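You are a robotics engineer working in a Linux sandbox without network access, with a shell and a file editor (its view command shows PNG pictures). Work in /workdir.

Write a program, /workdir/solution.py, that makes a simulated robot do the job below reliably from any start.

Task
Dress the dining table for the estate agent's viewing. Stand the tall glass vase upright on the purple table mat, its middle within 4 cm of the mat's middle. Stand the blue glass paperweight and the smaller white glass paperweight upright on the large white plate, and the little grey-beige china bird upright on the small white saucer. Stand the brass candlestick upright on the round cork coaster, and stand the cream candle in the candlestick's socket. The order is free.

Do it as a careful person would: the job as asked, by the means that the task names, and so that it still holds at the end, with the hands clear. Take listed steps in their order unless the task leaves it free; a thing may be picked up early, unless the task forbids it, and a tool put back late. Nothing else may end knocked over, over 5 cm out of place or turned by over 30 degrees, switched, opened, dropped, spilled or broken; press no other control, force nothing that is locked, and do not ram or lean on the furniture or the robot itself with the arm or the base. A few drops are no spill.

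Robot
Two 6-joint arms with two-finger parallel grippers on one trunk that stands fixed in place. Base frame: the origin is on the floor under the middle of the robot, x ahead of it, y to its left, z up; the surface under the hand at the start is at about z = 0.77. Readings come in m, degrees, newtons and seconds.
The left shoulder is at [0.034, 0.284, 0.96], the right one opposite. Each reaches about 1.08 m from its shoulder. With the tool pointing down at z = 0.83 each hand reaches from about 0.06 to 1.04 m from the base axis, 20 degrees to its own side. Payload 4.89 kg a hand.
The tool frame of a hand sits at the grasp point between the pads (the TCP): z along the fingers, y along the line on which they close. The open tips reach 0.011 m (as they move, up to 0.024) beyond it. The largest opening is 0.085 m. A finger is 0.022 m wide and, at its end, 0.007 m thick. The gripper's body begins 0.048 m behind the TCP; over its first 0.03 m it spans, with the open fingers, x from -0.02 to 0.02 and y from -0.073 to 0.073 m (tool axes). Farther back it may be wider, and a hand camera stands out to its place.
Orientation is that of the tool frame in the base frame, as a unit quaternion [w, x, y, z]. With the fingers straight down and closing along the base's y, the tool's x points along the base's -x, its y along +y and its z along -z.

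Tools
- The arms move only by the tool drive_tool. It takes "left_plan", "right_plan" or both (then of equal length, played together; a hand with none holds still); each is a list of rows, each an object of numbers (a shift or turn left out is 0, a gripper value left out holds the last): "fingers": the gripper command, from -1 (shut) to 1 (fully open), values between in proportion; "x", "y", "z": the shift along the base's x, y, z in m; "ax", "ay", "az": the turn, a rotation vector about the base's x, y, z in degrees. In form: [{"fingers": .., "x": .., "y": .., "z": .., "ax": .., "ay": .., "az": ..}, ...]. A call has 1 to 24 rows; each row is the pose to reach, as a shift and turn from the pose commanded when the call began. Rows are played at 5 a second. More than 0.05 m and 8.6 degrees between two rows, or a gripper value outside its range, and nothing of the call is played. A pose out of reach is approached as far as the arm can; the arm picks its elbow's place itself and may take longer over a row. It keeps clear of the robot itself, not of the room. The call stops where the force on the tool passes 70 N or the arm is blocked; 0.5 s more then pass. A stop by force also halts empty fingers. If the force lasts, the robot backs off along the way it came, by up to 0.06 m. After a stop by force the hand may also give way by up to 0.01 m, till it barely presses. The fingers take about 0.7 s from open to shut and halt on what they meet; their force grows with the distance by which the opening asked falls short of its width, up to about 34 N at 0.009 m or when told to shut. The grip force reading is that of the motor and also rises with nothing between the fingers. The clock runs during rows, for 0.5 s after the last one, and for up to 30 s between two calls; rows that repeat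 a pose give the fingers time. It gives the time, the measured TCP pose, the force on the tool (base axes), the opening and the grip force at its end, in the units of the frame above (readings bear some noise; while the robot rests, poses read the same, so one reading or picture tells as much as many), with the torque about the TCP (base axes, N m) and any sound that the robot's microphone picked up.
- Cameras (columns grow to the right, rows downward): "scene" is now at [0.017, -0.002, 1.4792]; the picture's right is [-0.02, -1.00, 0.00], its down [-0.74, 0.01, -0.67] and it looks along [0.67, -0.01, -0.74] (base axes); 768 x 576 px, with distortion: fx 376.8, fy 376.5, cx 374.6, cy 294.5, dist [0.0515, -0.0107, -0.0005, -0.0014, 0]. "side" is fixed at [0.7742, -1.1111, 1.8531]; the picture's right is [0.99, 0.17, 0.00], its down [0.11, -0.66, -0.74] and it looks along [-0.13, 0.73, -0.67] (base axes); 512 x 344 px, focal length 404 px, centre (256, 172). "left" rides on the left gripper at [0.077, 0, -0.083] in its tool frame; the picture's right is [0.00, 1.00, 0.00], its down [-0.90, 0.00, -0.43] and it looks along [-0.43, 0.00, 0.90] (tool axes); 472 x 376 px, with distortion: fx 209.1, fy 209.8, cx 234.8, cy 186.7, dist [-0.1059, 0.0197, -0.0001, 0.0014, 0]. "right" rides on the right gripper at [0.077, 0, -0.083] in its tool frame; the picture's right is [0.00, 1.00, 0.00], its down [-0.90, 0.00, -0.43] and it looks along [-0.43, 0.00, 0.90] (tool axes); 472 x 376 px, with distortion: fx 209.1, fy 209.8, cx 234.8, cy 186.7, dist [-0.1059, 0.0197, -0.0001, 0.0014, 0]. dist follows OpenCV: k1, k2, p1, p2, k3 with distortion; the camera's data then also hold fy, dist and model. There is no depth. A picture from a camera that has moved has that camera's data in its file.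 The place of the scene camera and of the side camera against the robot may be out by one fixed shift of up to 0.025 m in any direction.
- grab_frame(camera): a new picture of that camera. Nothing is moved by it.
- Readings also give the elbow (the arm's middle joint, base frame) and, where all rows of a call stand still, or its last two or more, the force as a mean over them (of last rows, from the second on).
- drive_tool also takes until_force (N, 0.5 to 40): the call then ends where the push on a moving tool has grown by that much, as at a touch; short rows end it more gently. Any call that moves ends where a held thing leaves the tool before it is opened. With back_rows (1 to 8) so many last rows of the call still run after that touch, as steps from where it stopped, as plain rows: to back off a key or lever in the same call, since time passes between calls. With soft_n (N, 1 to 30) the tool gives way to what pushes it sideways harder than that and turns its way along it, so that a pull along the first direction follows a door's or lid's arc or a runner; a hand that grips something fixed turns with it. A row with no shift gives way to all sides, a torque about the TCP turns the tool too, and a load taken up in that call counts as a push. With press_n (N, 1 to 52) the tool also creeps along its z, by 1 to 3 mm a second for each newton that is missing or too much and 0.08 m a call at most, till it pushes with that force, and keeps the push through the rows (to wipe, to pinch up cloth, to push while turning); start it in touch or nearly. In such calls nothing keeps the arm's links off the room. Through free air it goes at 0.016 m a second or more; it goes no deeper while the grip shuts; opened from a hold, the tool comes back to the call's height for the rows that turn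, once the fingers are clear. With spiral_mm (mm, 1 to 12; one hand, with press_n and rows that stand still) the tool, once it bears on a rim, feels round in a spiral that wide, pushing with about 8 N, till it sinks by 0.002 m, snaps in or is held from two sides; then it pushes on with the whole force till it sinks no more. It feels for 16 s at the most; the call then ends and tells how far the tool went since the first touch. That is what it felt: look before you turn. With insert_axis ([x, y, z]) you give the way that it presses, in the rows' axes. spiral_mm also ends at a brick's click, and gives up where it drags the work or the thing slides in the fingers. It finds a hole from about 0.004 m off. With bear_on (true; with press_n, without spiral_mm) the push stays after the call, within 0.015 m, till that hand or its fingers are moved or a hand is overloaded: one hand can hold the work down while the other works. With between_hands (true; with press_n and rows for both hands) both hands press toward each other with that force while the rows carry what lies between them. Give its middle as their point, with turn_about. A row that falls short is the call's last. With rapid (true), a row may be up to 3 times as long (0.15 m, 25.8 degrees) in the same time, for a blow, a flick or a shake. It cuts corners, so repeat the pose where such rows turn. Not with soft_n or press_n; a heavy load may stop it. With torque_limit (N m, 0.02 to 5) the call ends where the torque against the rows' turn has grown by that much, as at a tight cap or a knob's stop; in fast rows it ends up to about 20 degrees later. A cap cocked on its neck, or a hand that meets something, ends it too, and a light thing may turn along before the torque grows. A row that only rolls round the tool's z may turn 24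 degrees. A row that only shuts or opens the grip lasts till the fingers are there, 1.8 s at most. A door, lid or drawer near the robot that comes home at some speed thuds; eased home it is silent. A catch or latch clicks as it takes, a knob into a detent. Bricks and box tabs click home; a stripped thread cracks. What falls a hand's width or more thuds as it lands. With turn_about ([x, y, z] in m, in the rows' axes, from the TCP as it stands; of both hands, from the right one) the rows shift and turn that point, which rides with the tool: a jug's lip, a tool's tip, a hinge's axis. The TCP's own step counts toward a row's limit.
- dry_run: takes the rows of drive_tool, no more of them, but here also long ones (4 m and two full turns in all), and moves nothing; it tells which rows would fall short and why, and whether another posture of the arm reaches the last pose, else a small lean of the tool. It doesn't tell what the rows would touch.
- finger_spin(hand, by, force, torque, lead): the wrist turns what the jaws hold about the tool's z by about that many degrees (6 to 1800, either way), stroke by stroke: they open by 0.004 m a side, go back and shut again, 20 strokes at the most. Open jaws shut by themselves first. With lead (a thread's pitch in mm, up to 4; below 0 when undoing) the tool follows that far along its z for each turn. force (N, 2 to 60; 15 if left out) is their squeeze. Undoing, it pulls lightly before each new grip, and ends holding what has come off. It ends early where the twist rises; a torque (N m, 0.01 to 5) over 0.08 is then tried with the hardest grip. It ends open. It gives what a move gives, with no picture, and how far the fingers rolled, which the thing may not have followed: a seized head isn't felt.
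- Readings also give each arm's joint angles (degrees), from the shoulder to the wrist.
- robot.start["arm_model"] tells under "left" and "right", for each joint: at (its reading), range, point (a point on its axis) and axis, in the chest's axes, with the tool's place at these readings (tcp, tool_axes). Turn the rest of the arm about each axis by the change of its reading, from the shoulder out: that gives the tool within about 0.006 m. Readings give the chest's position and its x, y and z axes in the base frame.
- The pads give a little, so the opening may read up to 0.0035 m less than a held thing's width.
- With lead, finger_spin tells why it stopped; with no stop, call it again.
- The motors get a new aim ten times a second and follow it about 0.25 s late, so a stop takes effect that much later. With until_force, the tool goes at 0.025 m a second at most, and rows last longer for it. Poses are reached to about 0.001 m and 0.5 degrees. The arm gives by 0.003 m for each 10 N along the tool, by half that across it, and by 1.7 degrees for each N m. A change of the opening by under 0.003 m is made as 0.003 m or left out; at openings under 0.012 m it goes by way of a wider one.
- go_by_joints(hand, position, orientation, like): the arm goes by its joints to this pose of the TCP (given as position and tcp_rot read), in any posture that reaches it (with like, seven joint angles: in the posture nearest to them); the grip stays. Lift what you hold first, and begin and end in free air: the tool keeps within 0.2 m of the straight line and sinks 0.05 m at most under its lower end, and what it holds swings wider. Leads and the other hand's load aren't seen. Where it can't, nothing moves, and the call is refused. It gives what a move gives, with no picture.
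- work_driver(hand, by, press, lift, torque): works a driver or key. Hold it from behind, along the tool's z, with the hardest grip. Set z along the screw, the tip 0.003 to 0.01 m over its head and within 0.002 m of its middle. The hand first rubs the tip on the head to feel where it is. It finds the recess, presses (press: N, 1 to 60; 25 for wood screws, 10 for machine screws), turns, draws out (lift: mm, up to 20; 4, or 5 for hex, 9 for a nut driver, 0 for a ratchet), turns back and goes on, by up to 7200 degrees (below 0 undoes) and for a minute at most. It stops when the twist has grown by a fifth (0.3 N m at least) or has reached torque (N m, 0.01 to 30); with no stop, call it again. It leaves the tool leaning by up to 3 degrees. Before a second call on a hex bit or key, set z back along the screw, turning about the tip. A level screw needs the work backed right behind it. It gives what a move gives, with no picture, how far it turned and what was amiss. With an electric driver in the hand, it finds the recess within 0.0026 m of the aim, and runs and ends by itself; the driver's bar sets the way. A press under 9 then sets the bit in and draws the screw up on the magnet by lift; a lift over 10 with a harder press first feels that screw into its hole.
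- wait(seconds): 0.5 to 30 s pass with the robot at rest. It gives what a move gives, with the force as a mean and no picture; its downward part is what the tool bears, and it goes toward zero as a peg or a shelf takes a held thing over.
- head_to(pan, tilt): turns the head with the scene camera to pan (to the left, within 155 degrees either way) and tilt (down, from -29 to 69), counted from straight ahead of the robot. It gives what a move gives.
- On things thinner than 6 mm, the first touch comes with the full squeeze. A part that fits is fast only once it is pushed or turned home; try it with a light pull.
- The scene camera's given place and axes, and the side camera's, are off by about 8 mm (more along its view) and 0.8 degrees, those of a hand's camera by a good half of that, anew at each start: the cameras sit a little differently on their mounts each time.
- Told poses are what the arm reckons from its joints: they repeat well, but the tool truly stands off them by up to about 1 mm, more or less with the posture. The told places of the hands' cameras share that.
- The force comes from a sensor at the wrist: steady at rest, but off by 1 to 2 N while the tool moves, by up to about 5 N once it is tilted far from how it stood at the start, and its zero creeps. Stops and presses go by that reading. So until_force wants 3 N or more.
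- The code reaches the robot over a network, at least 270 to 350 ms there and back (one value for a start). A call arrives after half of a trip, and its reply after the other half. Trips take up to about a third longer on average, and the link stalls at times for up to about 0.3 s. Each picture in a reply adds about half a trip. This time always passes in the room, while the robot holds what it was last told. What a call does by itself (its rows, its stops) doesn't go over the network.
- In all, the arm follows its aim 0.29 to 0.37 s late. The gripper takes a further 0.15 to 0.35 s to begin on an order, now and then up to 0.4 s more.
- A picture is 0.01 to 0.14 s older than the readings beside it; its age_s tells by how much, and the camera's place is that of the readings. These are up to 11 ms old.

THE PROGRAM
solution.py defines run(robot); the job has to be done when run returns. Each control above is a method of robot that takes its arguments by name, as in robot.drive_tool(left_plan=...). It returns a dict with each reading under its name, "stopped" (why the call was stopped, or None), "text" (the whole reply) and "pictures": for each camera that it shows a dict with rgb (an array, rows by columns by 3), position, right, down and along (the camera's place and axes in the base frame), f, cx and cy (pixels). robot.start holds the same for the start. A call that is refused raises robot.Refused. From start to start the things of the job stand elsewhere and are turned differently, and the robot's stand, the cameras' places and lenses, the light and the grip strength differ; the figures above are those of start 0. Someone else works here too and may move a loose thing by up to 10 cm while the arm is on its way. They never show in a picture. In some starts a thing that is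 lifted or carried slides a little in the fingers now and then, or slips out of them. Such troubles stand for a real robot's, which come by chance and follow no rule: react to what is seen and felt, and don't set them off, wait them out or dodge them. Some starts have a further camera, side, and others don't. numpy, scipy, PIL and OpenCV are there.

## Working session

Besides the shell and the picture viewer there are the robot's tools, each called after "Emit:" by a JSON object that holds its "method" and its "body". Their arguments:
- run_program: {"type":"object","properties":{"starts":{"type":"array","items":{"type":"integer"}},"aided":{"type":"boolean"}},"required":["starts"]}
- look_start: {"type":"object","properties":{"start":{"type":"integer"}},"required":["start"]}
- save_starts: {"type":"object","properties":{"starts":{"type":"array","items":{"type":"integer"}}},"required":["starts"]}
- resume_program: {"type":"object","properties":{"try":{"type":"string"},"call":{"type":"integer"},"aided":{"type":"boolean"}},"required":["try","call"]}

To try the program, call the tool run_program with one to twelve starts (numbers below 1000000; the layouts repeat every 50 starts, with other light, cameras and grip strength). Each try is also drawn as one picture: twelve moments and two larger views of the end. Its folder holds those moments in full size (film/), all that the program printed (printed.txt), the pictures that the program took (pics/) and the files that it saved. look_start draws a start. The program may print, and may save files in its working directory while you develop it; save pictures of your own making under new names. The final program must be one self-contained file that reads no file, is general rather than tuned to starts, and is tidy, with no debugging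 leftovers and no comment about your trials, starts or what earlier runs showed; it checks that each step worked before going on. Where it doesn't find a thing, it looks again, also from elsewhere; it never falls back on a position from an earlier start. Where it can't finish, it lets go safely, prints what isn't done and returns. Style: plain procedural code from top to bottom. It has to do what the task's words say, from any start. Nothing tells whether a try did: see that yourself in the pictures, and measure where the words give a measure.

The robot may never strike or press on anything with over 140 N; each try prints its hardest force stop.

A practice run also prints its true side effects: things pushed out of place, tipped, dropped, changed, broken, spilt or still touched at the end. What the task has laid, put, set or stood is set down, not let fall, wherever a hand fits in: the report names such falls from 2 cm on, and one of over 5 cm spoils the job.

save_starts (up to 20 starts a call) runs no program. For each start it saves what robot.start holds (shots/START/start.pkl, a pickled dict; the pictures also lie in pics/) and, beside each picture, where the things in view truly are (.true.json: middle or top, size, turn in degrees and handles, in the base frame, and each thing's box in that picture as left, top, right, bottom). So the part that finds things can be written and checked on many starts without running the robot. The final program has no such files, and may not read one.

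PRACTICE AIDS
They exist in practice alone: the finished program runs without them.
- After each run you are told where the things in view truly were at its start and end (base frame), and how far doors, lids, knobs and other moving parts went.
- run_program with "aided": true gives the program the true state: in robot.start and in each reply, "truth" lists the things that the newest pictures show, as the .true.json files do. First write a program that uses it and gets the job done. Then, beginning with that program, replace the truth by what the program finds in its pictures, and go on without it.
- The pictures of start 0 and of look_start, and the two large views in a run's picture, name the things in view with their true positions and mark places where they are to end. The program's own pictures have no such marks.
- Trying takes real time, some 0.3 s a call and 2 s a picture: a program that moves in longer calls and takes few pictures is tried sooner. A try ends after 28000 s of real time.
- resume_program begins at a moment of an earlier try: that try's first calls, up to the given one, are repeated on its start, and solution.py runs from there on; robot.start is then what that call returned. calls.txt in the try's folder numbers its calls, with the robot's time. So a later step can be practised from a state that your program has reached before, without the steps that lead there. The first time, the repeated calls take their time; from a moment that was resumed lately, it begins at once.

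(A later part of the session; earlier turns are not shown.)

View /workdir/viz/a.png

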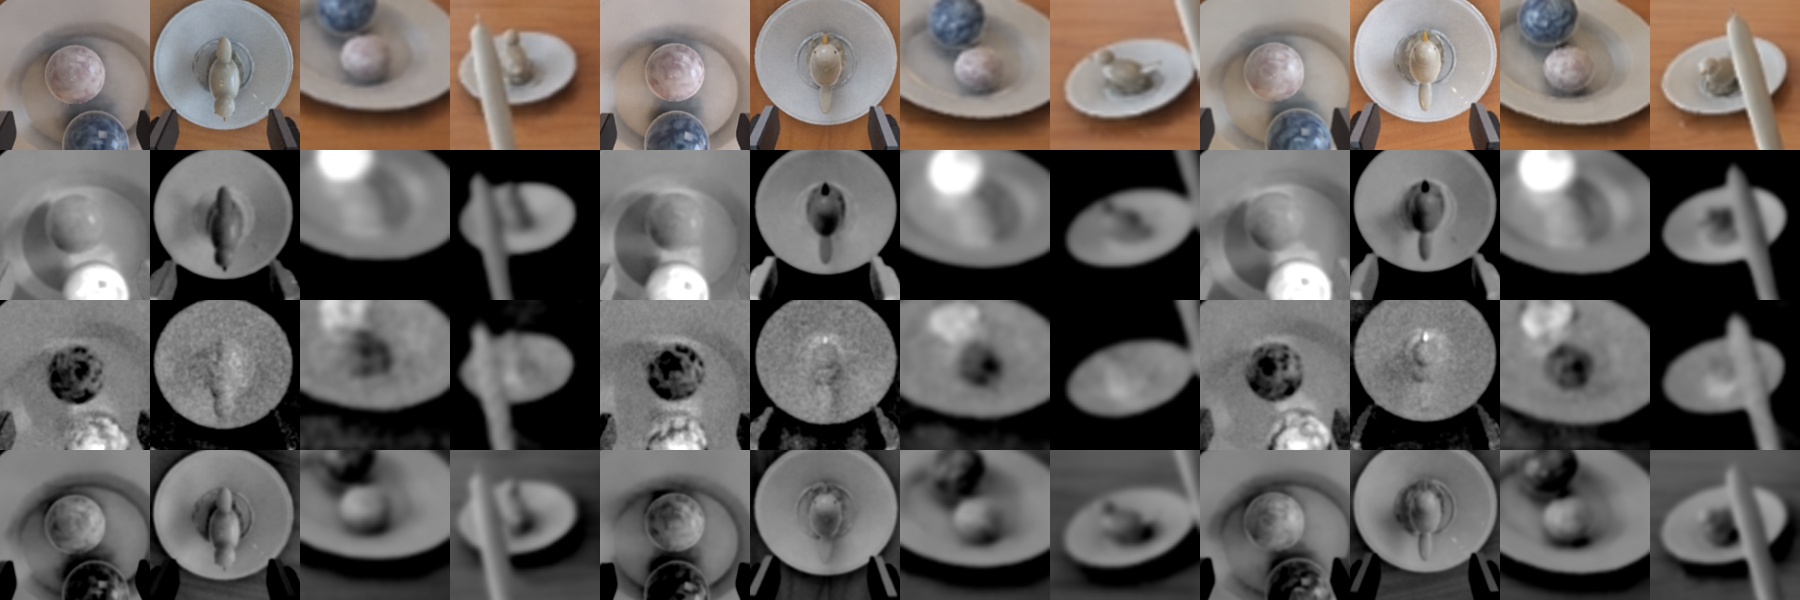

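```bash
cd /workdir && cat src/a_head.py src/b_arm.py
```

```text
"""Dress the dining table: vase, paperweights, bird, candlestick and candle."""
from itertools import product

import cv2
import numpy as np
from scipy import ndimage
from scipy.optimize import least_squares
from scipy.spatial.transform import Rotation

TABLE = 0.77
SEAT = 0.776              # top of the mat and the coaster, floor of the plate and the saucer
UP = np.array([0.0, 0.0, 1.0])
SIDE = {"left": 1, "right": -1}
FULL_OPENING = 0.085

VASE_RADIUS, VASE_HEIGHT = 0.061, 0.338
STICK_HEIGHT, SOCKET_DEPTH, CUP_RADIUS = 0.139, 0.027, 0.014
CANDLE_LENGTH, CANDLE_RADIUS = 0.194, 0.0105

# The room that a standing thing takes, as upright cylinders: (radius, height).
BULK = {
    "vase": [(VASE_RADIUS, VASE_HEIGHT)],
    "plate": [(0.135, 0.025)],
    "saucer": [(0.075, 0.020)],
    "coaster": [(0.05, 0.006)],
    "mat": [(0.12, 0.006)],
    "blue": [(0.038, 0.055), (0.028, 0.071)],
    "white": [(0.03, 0.046)],
    "bird": [(0.04, 0.053)],
    "stick": [(0.045, 0.014), (0.028, 0.025), (0.02, STICK_HEIGHT)],
    "salt": [(0.022, 0.088)],
    "candle": [(CANDLE_RADIUS, CANDLE_LENGTH)],
}

state = {}                # the robot, its newest readings, where the things are, what is held


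class Trouble(Exception):
    """A step did not work and has to be taken up again from a fresh look."""


# ---------------------------------------------------------------- geometry

def unit(v):
    return v / np.linalg.norm(v, axis=-1, keepdims=True)


def turn(axis, degrees):
    return Rotation.from_rotvec(np.asarray(axis, float) * degrees, degrees=True).as_matrix()


def heading(degrees):
    return np.array([np.cos(np.radians(degrees)), np.sin(np.radians(degrees)), 0.0])


def bearing(v):
    return np.degrees(np.arctan2(v[1], v[0]))


def angle_between(rot_a, rot_b):
    return np.degrees(Rotation.from_matrix(rot_b @ rot_a.T).magnitude())


def aim(yaw=0.0, tilt=0.0):
    """Tool axes with the fingers swung up from straight down by tilt, toward the heading yaw."""
    return turn(UP, yaw) @ turn([0, 1, 0], -tilt) @ np.diag([-1.0, 1.0, -1.0])


def flat(v):
    return float(np.hypot(v[0], v[1]))


def at_height(p, z):
    return np.array([p[0], p[1], z])


# ---------------------------------------------------------------- arm model and clearance

def arm_base(hand):
    return np.array([0.06, 0.42 * SIDE[hand], 0.96])


def tip_reach(width):
    """How far the fingertips stand beyond the TCP at this opening."""
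    return np.sqrt(0.0575 ** 2 - (width / 2 - 0.0055) ** 2) - 0.033


def posture(hand, places, rots):
    """Elbow-up solution for tool poses: slack to the joint limits (degrees), roll joint, link points."""
    side, base = SIDE[hand], arm_base(hand)
    upper, fore, offset = 0.425, 0.392, 0.134
    along = rots[:, :, 2]
    wrist3 = places - 0.242 * along
    rho = np.hypot(*(wrist3 - base)[:, :2].T)
    pan = np.arctan2(*(wrist3 - base)[:, 1::-1].T) + side * np.arcsin(np.minimum(1, offset / rho))
    out = np.stack([np.cos(pan), np.sin(pan), 0 * pan], 1)
    across = np.cross(UP, out)
    link = unit(np.cross(along, across) + 1e-9)
    wrist2 = wrist3 - 0.1 * link
    u, v = np.sum((wrist2 - base) * out, 1), wrist2[:, 2] - base[2]
    span = np.hypot(u, v)
    bend = np.arccos(np.clip((span ** 2 - upper ** 2 - fore ** 2) / (2 * upper * fore), -1, 1))
    lean = np.arctan2(u, v) - np.arctan2(fore * np.sin(bend), upper + fore * np.cos(bend))
    pitch = np.degrees(np.arctan2(link[:, 2], np.sum(link * out, 1)) + lean + bend)
    swing = np.degrees(np.arccos(np.clip(np.sum(along * across, 1), -1, 1)))
    roll = np.degrees(np.arctan2(-np.sum(rots[:, :, 1] * link, 1), -np.sum(rots[:, :, 0] * link, 1)))
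    slack = np.min([(0.808 - span) * 400, (rho - 0.2) * 400, 150 - np.degrees(bend), 250 - pitch, pitch - 30,
                    65 - np.abs(swing - 90), 172 - np.abs(roll)], 0)
    wrist1 = wrist2 + 0.127 * side * across
    elbow = base + upper * (np.sin(lean)[:, None] * out + np.cos(lean)[:, None] * UP)
    return slack, roll, (wrist3, wrist2, wrist1, elbow)


def body(hand, places, rots, width, load=()):
    """Spheres that cover the hand, its load and the arm: slack, roll, centres and radii."""
    slack, roll, (wrist3, wrist2, wrist1, elbow) = posture(hand, places, rots)
    tip = tip_reach(width)
    tool = [(0, s * y, z, r) for s in (1, -1) for y, z, r in (
        (width / 2 + 0.001, tip - 0.008, 0.011), (width / 2 + 0.012, tip - 0.034, 0.017),
        (0.044 + 0.15 * width, -0.055, 0.02))]
    tool += [(0, 0, -0.072, 0.028), (0.077, 0, -0.088, 0.025), (0.05, 0, -0.11, 0.025)]
    tool += [(0, 0, -z, 0.045) for z in (0.11, 0.15, 0.19, 0.23, 0.265)]
    tool = np.array(tool + list(load))
    centres = [places[:, None] + np.einsum("nij,mj->nmi", rots, tool[:, :3])]
    for a, b, shares in ((wrist3, wrist2, (0.5, 1.0)), (wrist2, wrist1, (0.35, 0.7, 1.1)),
                         (wrist1, elbow, np.linspace(0.12, 1, 8))):
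        centres.append(a[:, None] + np.array(shares)[:, None] * (b - a)[:, None])
    centres = np.concatenate(centres, 1)
    radii = np.r_[tool[:, 3], np.full(centres.shape[1] - len(tool), 0.052)]
    over_table = np.ones(len(radii), bool)
    over_table[[0, 1, 3, 4]] = False
    over_table[len(tool) - len(load):len(tool)] = False
    return slack, roll, centres, radii, over_table


def cylinders(skip=()):
    """The things on the table as rows of x, y, radius and top height."""
    rows = [(9.0, 9.0, 0.0, TABLE)]
    for name, thing in state["things"].items():
        if name in skip:
            continue
        x, y, z = thing["foot"]
        if thing.get("lying"):
            length = BULK[name][-1][1]
            radius = BULK[name][0][0]
            for s in np.arange(0, length + 0.005, 0.014):
                rows.append((*(thing["foot"] + s * thing["axis"])[:2], radius, TABLE + 2 * radius))
        else:
            rows += [(x, y, radius, z + height) for radius, height in BULK[name]]
    return np.array(rows)


def clearance(hand, places, rots, width, load=(), skip=(), other_arm=True):
    """Slack to the joint limits and the free distance (m) at each of the tool poses."""
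    slack, roll, centres, radii, over_table = body(hand, places, rots, width, load)
    things = cylinders(skip)
    aside = np.linalg.norm(centres[:, :, None, :2] - things[:, :2], axis=3) - things[:, 2]
    above = centres[:, :, None, 2] - things[:, 3]
    gap = np.where((aside > 0) & (above > 0), np.hypot(aside, above), np.maximum(aside, above))
    free = (gap.min(2) - radii).min(1)
    free = np.minimum(free, (centres[:, over_table, 2] - TABLE - radii[over_table]).min(1))
    if other_arm:
        other = "left" if hand == "right" else "right"
        p, rot = pose(other)
        _, _, theirs, their_radii, _ = body(other, p[None], rot[None], opening(other), load_of(other))
        apart = np.linalg.norm(centres[:, :, None] - theirs[0], axis=3) - radii[:, None] - their_radii
        free = np.minimum(free, apart.min((1, 2)))
    return slack, roll, free


# ---------------------------------------------------------------- moving

def command(name, **arguments):
    reply = getattr(state["robot"], name)(**arguments)
    state["now"].update(reply)
    return reply


def pose(hand):
    w, x, y, z = state["now"][hand + "_tcp_rot"]
    return np.array(state["now"][hand + "_position"], float), Rotation.from_quat([x, y, z, w]).as_matrix()


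def opening(hand):
    return state["now"][hand + "_gripper_width"]


def force(hand):
    return np.array(state["now"][hand + "_contact_force"], float)


def load_of(hand):
    return state["load"].get(hand, ())


def fingers(width):
    return float(np.clip(2 * width / FULL_OPENING - 1, -1, 1))


def sample(stops, step, step_degrees, count=None):
    """Tool poses along straight legs through the stops, the first stop left out."""
    places, rots = [], []
    for (p, rot), (q, rot_to) in zip(stops, stops[1:]):
        swing = Rotation.from_matrix(rot_to @ rot.T).as_rotvec()
        size = max(np.linalg.norm(q - p) / step, np.degrees(np.linalg.norm(swing)) / step_degrees)
        n = count or int(np.ceil(size - 0.02))
        for share in np.arange(1, n + 1) / max(n, 1):
            places.append(p + share * (q - p))
            rots.append(Rotation.from_rotvec(share * swing).as_matrix() @ rot)
    if not places:
        places, rots = [stops[-1][0]], [stops[-1][1]]
    return np.array(places), np.array(rots)


def play(tracks, width=None, **options):
    """Drive one or both hands through equally long tracks of poses; returns why it stopped, or None."""
    origin = {hand: pose(hand) for hand in tracks}
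    length = len(next(iter(tracks.values()))[0])
    per_call = int(np.ceil(length / np.ceil(length / 24)))
    for first in range(0, length, per_call):
        plans = {}
        for hand, (places, rots) in tracks.items():
            p, rot = origin[hand]
            rows = []
            for q, rot_to in zip(places[first:first + per_call], rots[first:first + per_call]):
                swing = Rotation.from_matrix(rot_to @ rot.T).as_rotvec(degrees=True)
                rows.append(dict(zip(("x", "y", "z", "ax", "ay", "az"), map(float, np.r_[q - p, swing]))))
                origin[hand] = q, rot_to
            if width is not None:
                rows[0]["fingers"] = fingers(width)
            plans[hand + "_plan"] = rows
        stopped = command("drive_tool", **plans, **options)["stopped"]
        if stopped:
            return stopped
    return None


def go(hand, place, rot=None, step=0.03, width=None, **options):
    """Move in a straight line to a pose."""
    start = pose(hand)
    goal = (np.asarray(place, float), start[1] if rot is None else rot)
    return play({hand: sample([start, goal], step, 7)}, width, **options)


def go_both(goals, step=0.04, width=None, **options):
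    legs = {hand: [pose(hand), goal] for hand, goal in goals.items()}
    count = max(len(sample(leg, step, 7)[0]) for leg in legs.values())
    return play({hand: sample(leg, step, 7, count) for hand, leg in legs.items()}, width, **options)


def shift(hands, by, step, **options):
    """Move one or both hands by the same vector, which leaves their hold on each other as it is."""
    return go_both({hand: (pose(hand)[0] + by, pose(hand)[1]) for hand in hands}, step, **options)


def set_jaws(hands, width):
    command("drive_tool", **{hand + "_plan": [{"fingers": fingers(width)}] for hand in hands})


def routes(hand, start, goal):
    """Ways from one tool pose to another, the short and low ones first."""
    (p, rot), (q, rot_to) = start, goal
    base = arm_base(hand)
    yield [start, goal]
    half = Rotation.from_rotvec(Rotation.from_matrix(rot_to @ rot.T).as_rotvec() / 2).as_matrix() @ rot
    for rise in (0.0, 0.02, 0.04, 0.07, 0.11, 0.16, 0.24, 0.34):
        z = max(p[2], q[2]) + rise
        for draw_in in (0.0, 0.12):
            a, b = (at_height(e, z) - draw_in * unit(at_height(e - base, 0)) for e in (p, q))
            yield [start, (a, rot), (b, rot_to), goal]
            for share in (0.85, 0.65):
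                via = at_height(base + share * ((p + q) / 2 - base), z)
                yield [start, (a, rot), (via, half), (b, rot_to), goal]
            via = np.array([0.55, 0.36 * SIDE[hand], z])
            yield [start, (a, rot), (via, aim(0, 20)), (b, rot_to), goal]


def travel(hand, place, rot, width=None, margin=0.03, skip=(), step=0.04):
    """Take the hand, with what it holds, to a pose by a way that keeps clear of everything."""
    start, goal = pose(hand), (np.asarray(place, float), rot)
    span = max(opening(hand), width or 0)
    ends = np.array([start[0], goal[0]]), np.array([start[1], goal[1]])
    end_slack, _, end_free = clearance(hand, *ends, span, load_of(hand), skip)
    best, best_excess = None, -np.inf
    for stops in routes(hand, start, goal):
        places, rots = sample(stops, 0.015, 5)
        slack, roll, free = clearance(hand, places, rots, span, load_of(hand), skip)
        if slack.min() < min(0, end_slack.min() - 0.5) or np.abs(np.diff(roll)).max(initial=0) > 60:
            continue
        from_ends = np.linalg.norm(places[:, None] - ends[0], axis=2)
        wanted = np.minimum(margin, (end_free - 0.003 + 0.3 * from_ends).min(1))
        excess = (free - wanted).min()
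        if excess > best_excess:
            best, best_excess = stops, excess
        if excess >= 0:
            break
    if best_excess < -0.6 * margin:
        raise Trouble(f"no clear way for the {hand} hand")
    stopped = play({hand: sample(best, step, 7)}, width)
    if stopped or np.linalg.norm(pose(hand)[0] - goal[0]) > 0.015:
        raise Trouble(f"the {hand} hand was held up: {stopped}")


def park_pose(hand):
    return np.array([0.42, 0.52 * SIDE[hand], 1.18]), aim(0, 10)


def park(hand):
    if np.linalg.norm(pose(hand)[0] - park_pose(hand)[0]) > 0.02:
        travel(hand, *park_pose(hand), margin=0.04)
```

```bash
cd /workdir && cat src/c_vision.py
```

```text
# ---------------------------------------------------------------- what the things look like

def ring(radius, z, count=60):
    angles = np.linspace(0, 2 * np.pi, count, endpoint=False)
    return np.stack([radius * np.cos(angles), radius * np.sin(angles), np.full(count, z)], 1)


def turned(*profile, count=60):
    """Points of a convex solid of revolution, from pairs of radius and height."""
    return np.concatenate([ring(radius, z, count) for radius, z in profile])


def oval(centre, radii, pitch=0.0):
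    ball = turned(*[(np.sin(a), np.cos(a)) for a in np.linspace(0, np.pi, 17)], count=28)
    points = centre + (ball * radii) @ turn([0, 1, 0], -pitch).T
    return np.maximum(points, [-1, -1, 0])


def box(xs, ys, zs):
    return np.array(list(product(xs, ys, zs)))


# Each shape is a list of convex parts, in axes that have their origin in the middle of its foot.
SHAPES = {
    "vase": [ring(0.0585, VASE_HEIGHT - 0.001)],
    "mat": [box((-0.109, 0.109), (-0.146, 0.146), (0.005,))],
    "plate": [ring(0.135, 0.0245, 90)],
    "saucer": [ring(0.075, 0.0195)],
    "coaster": [ring(0.0497, 0.005)],
    "blue": [oval([0, 0, 0.033], [0.038, 0.038, 0.038])],
    "white": [oval([0, 0, 0.0195], [0.0297, 0.0297, 0.0265])],
    "bird": [turned((1, 0), (1, 0.006)) * [0.0285, 0.021, 1], oval([0.0015, 0, 0.021], [0.024, 0.0155, 0.018], 15),
             oval([0.0185, 0, 0.0425], [0.0105] * 3), oval([-0.0305, 0, 0.028], [0.0195, 0.007, 0.003], -24)],
    "stick": [turned((0.0455, 0.001), (0.014, 0.024)), turned((0.007, 0.045), (0.013, 0.08), count=24),
              turned((0.021, 0.106), (0.008, 0.097), count=36), turned((0.012, 0.107), (CUP_RADIUS, STICK_HEIGHT), count=36)],
    "candle": [turned((CANDLE_RADIUS, 0), (CANDLE_RADIUS, 0.179), (0.002, CANDLE_LENGTH), count=36)],
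    "salt": [turned((0.016, 0), (0.017, 0.055), (0.016, 0.08), (0.008, 0.088), count=36)],
    "socket": [ring(0.011, 0)],
}

# Colours against the wood of the table, as (pale, green, bright): the middle, and the spread.
COLOURS = {
    "wood": ((0.0, -0.005, -0.05), (0.17, 0.03, 0.35)),
    "pale": ((0.48, 0.075, 0.3), (0.11, 0.045, 0.32)),
    "blue": ((0.80, 0.13, 0.0), (0.09, 0.04, 0.35)),
    "purple": ((0.68, -0.3, -0.25), (0.17, 0.11, 0.3)),
    "brass": ((-0.08, 0.21, 0.05), (0.25, 0.07, 0.5)),
    "cork": ((0.19, 0.09, 0.12), (0.06, 0.025, 0.14)),
    "black": ((0.45, 0.04, -1.1), (0.25, 0.08, 0.33)),
}
# The colour that fills a thing, and the colour that its edge is told by.
LOOKS = {"vase": ("line", "line"), "mat": ("purple", "purple"), "plate": ("pale", "pale"), "saucer": ("pale", "pale"),
         "coaster": ("cork", "cork"), "blue": ("blue", "glossy"), "white": ("pale", "glossy"),
         "bird": ("pale", "glossy"), "stick": ("brass", "brass"), "candle": ("pale", "pale"), "salt": ("pale", "glossy")}


# ---------------------------------------------------------------- pictures

def project(view, points):
    """Pixel positions of points; those behind the camera or far aside land outside the picture."""
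    local = (points - view["position"]) @ view["axes"]
    depth = np.maximum(local[..., 2], 1e-3)
    x, y = local[..., 0] / depth, local[..., 1] / depth
    k1, k2, p1, p2, k3 = view["dist"]
    rr = np.minimum(x * x + y * y, 3.0)
    gain = 1 + rr * (k1 + rr * (k2 + rr * k3))
    u = x * gain + 2 * p1 * x * y + p2 * (rr + 2 * x * x)
    v = y * gain + 2 * p2 * x * y + p1 * (rr + 2 * y * y)
    return np.clip(np.stack([u, v], -1) * view["focal"] + view["centre"], -2000, 3000)


def read(image, pixels):
    """The image at a table of pixel positions, zero outside it."""
    return cv2.remap(image, pixels.astype(np.float32), None, cv2.INTER_LINEAR)


def table_grid(xs, ys, step):
    x, y = np.meshgrid(np.arange(*xs, step), np.arange(*ys, step), indexing="ij")
    return np.stack([x, y, np.full(x.shape, TABLE)], -1)


def develop(camera, picture):
    """Turn a picture into a view: the camera as calibrated, colours against the wood, and what the robot hides."""
    shift_by, turn_by = state["mounts"].get(camera, (np.zeros(3), np.eye(3)))
    axes = np.array([picture["right"], picture["down"], picture["along"]], float).T
    view = {"camera": camera, "position": picture["position"] + axes @ shift_by, "axes": axes @ turn_by,
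            "focal": np.array([picture["f"], picture.get("fy", picture["f"])]),
            "centre": np.array([picture["cx"], picture["cy"]]), "dist": picture.get("dist", np.zeros(5))}
    logs = np.log(cv2.GaussianBlur(picture["rgb"].astype(np.float32), (0, 0), 0.6) + 6)
    colour = logs @ np.array([[-0.55, -0.83, 0], [-0.28, 1.38, 1], [0.83, -0.55, 0]], np.float32)
    samples = read(colour, project(view, table_grid((0.45, 1.2), (-0.8, 0.8), 0.008))).reshape(-1, 3)
    wood = samples[(samples[:, 0] < -0.35) & (samples[:, 2] > 3.5)]
    if len(wood) > 300 or camera not in state["wood"]:
        state["wood"][camera] = np.median(wood, 0) if len(wood) else np.array([-0.57, -0.11, 4.7], np.float32)
    view["colour"] = colour - state["wood"][camera]
    smooth = cv2.GaussianBlur(view["colour"], (0, 0), 0.7)
    odds = {name: np.exp(-0.5 * (((smooth - middle) / spread) ** 2).sum(2)) / np.prod(spread) ** 0.5
            for name, (middle, spread) in COLOURS.items()}
    total = sum(odds.values()) + 1e-5
    view["share"] = {name: (value / total).astype(np.float32) for name, value in odds.items()}
    view["share"]["glossy"] = sum(view["share"][name] for name in ("blue", "pale", "black", "cork"))
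    view["seen"] = 1 - robot_mask(view).astype(np.float32)
    return view


def pad(hand, side):
    """Corners of a finger's pad in the tool's axes."""
    width = opening(hand)
    tip = tip_reach(width)
    return box((-0.011, 0.011), (side * width / 2, side * (width / 2 + 0.0075)), (tip - 0.037, tip))


def paint(mask, view, points):
    hull = cv2.convexHull(project(view, points).round().astype(np.int32))
    cv2.fillConvexPoly(mask, hull, 1)


def robot_mask(view):
    mask = np.zeros(view["colour"].shape[:2], np.uint8)
    ball = turned(*[(np.sin(a), np.cos(a)) for a in np.linspace(0, np.pi, 7)], count=12)
    for hand in SIDE:
        p, rot = pose(hand)
        if hand == view["camera"]:
            dark = cv2.morphologyEx((view["share"]["black"] > 0.5).astype(np.uint8), cv2.MORPH_OPEN, np.ones((7, 7)))
            labels, _ = ndimage.label(dark)
            mask |= np.isin(labels, labels[-1][labels[-1] > 0])
            for side in (1, -1):
                paint(mask, view, p + pad(hand, side) @ rot.T)
            continue
        _, _, centres, radii, _ = body(hand, p[None], rot[None], opening(hand))
        for centre, radius in zip(centres[0], radii):
            if (centre - view["position"]) @ view["axes"][:, 2] > 1.5 * radius:
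                paint(mask, view, centre + (radius + 0.008) * ball)
    return cv2.dilate(mask, np.ones((5, 5)))


# ---------------------------------------------------------------- fitting shapes to a view

def outline(view, parts, count=80):
    """Points along the silhouette of convex parts, and its outward normals in the picture."""
    hulls = []
    for points in parts:
        pixels = project(view, points).astype(np.float32)
        order = cv2.convexHull(pixels, returnPoints=False)[:, 0]
        order = np.r_[order, order[0]]
        along = np.r_[0, np.cumsum(np.linalg.norm(np.diff(pixels[order], axis=0), axis=1))]
        hulls.append((points[order], pixels[order], along))
    spacing = sum(along[-1] for _, _, along in hulls) / count + 1e-6
    found, normals = [], []
    for k, (points, _, along) in enumerate(hulls):
        marks = np.arange(0.5 * spacing, along[-1], spacing)[:, None] + np.array([0, -0.3, 0.3]) * spacing
        spots = np.stack([np.interp(marks % (along[-1] + 1e-9), along, c) for c in points.T], -1)
        pixels = project(view, spots)
        keep = np.ones(len(spots), bool)
        for _, other, _ in hulls[:k] + hulls[k + 1:]:
            edge, offset = np.diff(other, axis=0), pixels[:, :1] - other[:-1]
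            inset = (edge[:, 0] * offset[..., 1] - edge[:, 1] * offset[..., 0]) / (np.linalg.norm(edge, axis=1) + 1e-9)
            keep &= inset.min(1) < -1
        found.append(spots[keep, 0])
        normals.append(unit(pixels[keep, 2] - pixels[keep, 1] + 1e-9)[:, ::-1] * [1, -1])
    return np.concatenate(found), np.concatenate(normals)


def support(view, colour, points, normals, gaps):
    """How well the picture bears out each row of outline points, from 0 to 1; gaps are in pixels."""
    pixels = project(view, points)
    total = 0
    for gap in gaps:
        inner, outer = pixels - gap * normals, pixels + gap * normals
        if colour == "line":
            bright = np.ascontiguousarray(view["colour"][..., 2])
            total += np.clip((np.minimum(read(bright, inner), read(bright, outer)) - read(bright, pixels)) / 0.4, 0, 1)
        elif colour == "any":
            contrast = (read(view["colour"], inner) - read(view["colour"], outer)) * [1.5, 4, 1]
            total += np.tanh(np.linalg.norm(contrast, axis=-1) / 0.25)
        else:
            total += np.maximum(read(view["share"][colour], inner) - read(view["share"][colour], outer), 0)
    seen = read(view["seen"], inner) * read(view["seen"], outer)
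    return (total * seen).sum(1) / len(gaps) / np.maximum(seen.sum(1), 0.5 * len(normals) + 1e-6)


def climb(judge, start, steps, rounds):
    """Pattern search with shrinking steps; judge scores many rows of parameters at once."""
    moves = np.array(list(product(*[(0, -step, step) if step else (0,) for step in steps])))
    best = np.array(start, float)
    for scale in 0.6 ** np.arange(rounds):
        for _ in range(5):
            k = int(np.argmax(judge(best + scale * moves, scale)))
            best = best + scale * moves[k]
            if k == 0:
                break
    return best


def placed(parts, place, yaw):
    return [place + points @ turn(UP, yaw).T for points in parts]


def pixel_size(view, point):
    return np.linalg.norm(point - view["position"]) / view["focal"][0]


def refine(view, parts, colour, place, yaw, step, yaw_step):
    """Settle a shape on the picture's edges: its place, its turn and its score."""
    size = pixel_size(view, place + parts[0].mean(0))
    finest = max(1.5, 0.002 / size)

    def judge(rows, scale):
        (x, y, heading_now), moved = rows[0], rows - rows[0]
        here = np.array([x, y, place[2]])
        points, normals = outline(view, placed(parts, here, heading_now), 140)
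        swing = np.radians(moved[:, 2, None, None]) * np.cross(UP, points - here)
        gap = max(finest, 1.3 * scale * step / size)
        gaps = (0.004 / size + 1.5,) if colour == "line" else (0.4 * gap, gap, 1.6 * gap)
        return support(view, colour, points + swing + (moved * [1, 1, 0])[:, None], normals, gaps)

    x, y, yaw = climb(judge, (*place[:2], yaw), (0.7 * step, 0.7 * step, 0.7 * yaw_step), 7)
    place = np.array([x, y, place[2]])
    points, normals = outline(view, placed(parts, place, yaw), 140)
    gap = 0.004 / size + 1.5 if colour == "line" else 1.4 * finest
    return place, yaw, float(support(view, colour, points[None], normals, (gap,))[0])


def silhouette(view, parts):
    mask = np.zeros(view["seen"].shape, np.uint8)
    for points in parts:
        paint(mask, view, points)
    return mask


def search(view, parts, looks, places, step, yaws=(0,), keep=4):
    """The best fits of a shape over the given places and turns, the best first."""
    fill, edge = looks
    middle = max(parts, key=lambda points: np.ptp(points, axis=0).prod()).mean(0) * UP
    if fill != "line":
        near_colour = cv2.dilate(view["share"][fill] * view["seen"], np.ones((7, 7)))
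        places = places[read(near_colour, project(view, places + middle)[None])[0] > 0.3]
    if not len(places):
        return []
    cells = np.floor(places[:, :2] / (0.25 * np.linalg.norm(places.mean(0) - view["position"]))) @ [1000, 1]
    rough = []
    for label in np.unique(cells):
        group = places[cells == label]
        anchor = group.mean(0)
        size = pixel_size(view, anchor + middle)
        gap = 0.004 / size + 1.5 if edge == "line" else 0.7 * step / size + 1
        for yaw in yaws:
            points, normals = outline(view, placed(parts, anchor, yaw), 48)
            if len(points):
                scores = support(view, edge, points + (group - anchor)[:, None], normals, (gap,))
                rough += [(scores[k], group[k], yaw) for k in np.argsort(-scores)[:3]]
    peaks, fits = [], []
    for _, place, yaw in sorted(rough, key=lambda fit: -fit[0]):
        if len(peaks) < keep and all(flat(place - p) > 0.03 or abs((yaw - y + 180) % 360 - 180) > 60 for p, y in peaks):
            peaks.append((place, yaw))
    for peak in peaks:
        place, yaw, score = refine(view, parts, edge, *peak, step, yaws[1] - yaws[0] if len(yaws) > 1 else 0)
        inside = (silhouette(view, placed(parts, place, yaw)) > 0) & (view["seen"] > 0)
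        if fill != "line":
            score *= min(1, view["share"][fill][inside].sum() / (0.6 * inside.sum() + 1))
        fits.append({"place": place, "yaw": yaw, "score": score, "inside": inside})
    return sorted(fits, key=lambda fit: -fit["score"])


def calibrate_hand(hand, pictures):
    """Find where the hand's camera really sits, from the open fingertips in its pictures, the newest last."""
    state["mounts"].pop(hand, None)
    view = develop(hand, pictures[-1])
    view["seen"][:] = 1
    red = np.max([picture["rgb"][..., 0] for picture in pictures], 0)
    view["share"]["finger"] = np.clip(1 - red.astype(np.float32) / 170, 0, 1)
    p, rot = pose(hand)
    points, normals = outline(view, [p + pad(hand, side) @ rot.T for side in (1, -1)], 300)
    _, y, z = ((points - p) @ rot).T
    from_tip = tip_reach(opening(hand)) - z
    free = (from_tip < 0.011) | ((np.abs(y) < opening(hand) / 2 + 0.001) & (from_tip < 0.033))
    local, normals = (points[free] - view["position"]) @ view["axes"], normals[free]

    def judge(rows, scale):
        moved = local - rows[:, None, :3]
        moved -= np.radians(rows[:, 3, None, None]) * np.cross(UP, moved)
        gap = max(1.0, 4 * scale)
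        return support(view, "finger", view["position"] + moved @ view["axes"].T, normals, (0.4 * gap, gap, 1.6 * gap))

    span = np.arange(-0.018, 0.0181, 0.002)
    rows = np.array(list(product(span, span, 2 * span[4:-4], (0,))))
    best = climb(judge, rows[np.argmax(judge(rows, 1))], (0.0015, 0.0015, 0.002, 0.5), 7)
    state["mounts"][hand] = best[:3], turn(UP, best[3])
    return float(judge(best[None], 0.6)[0])
```

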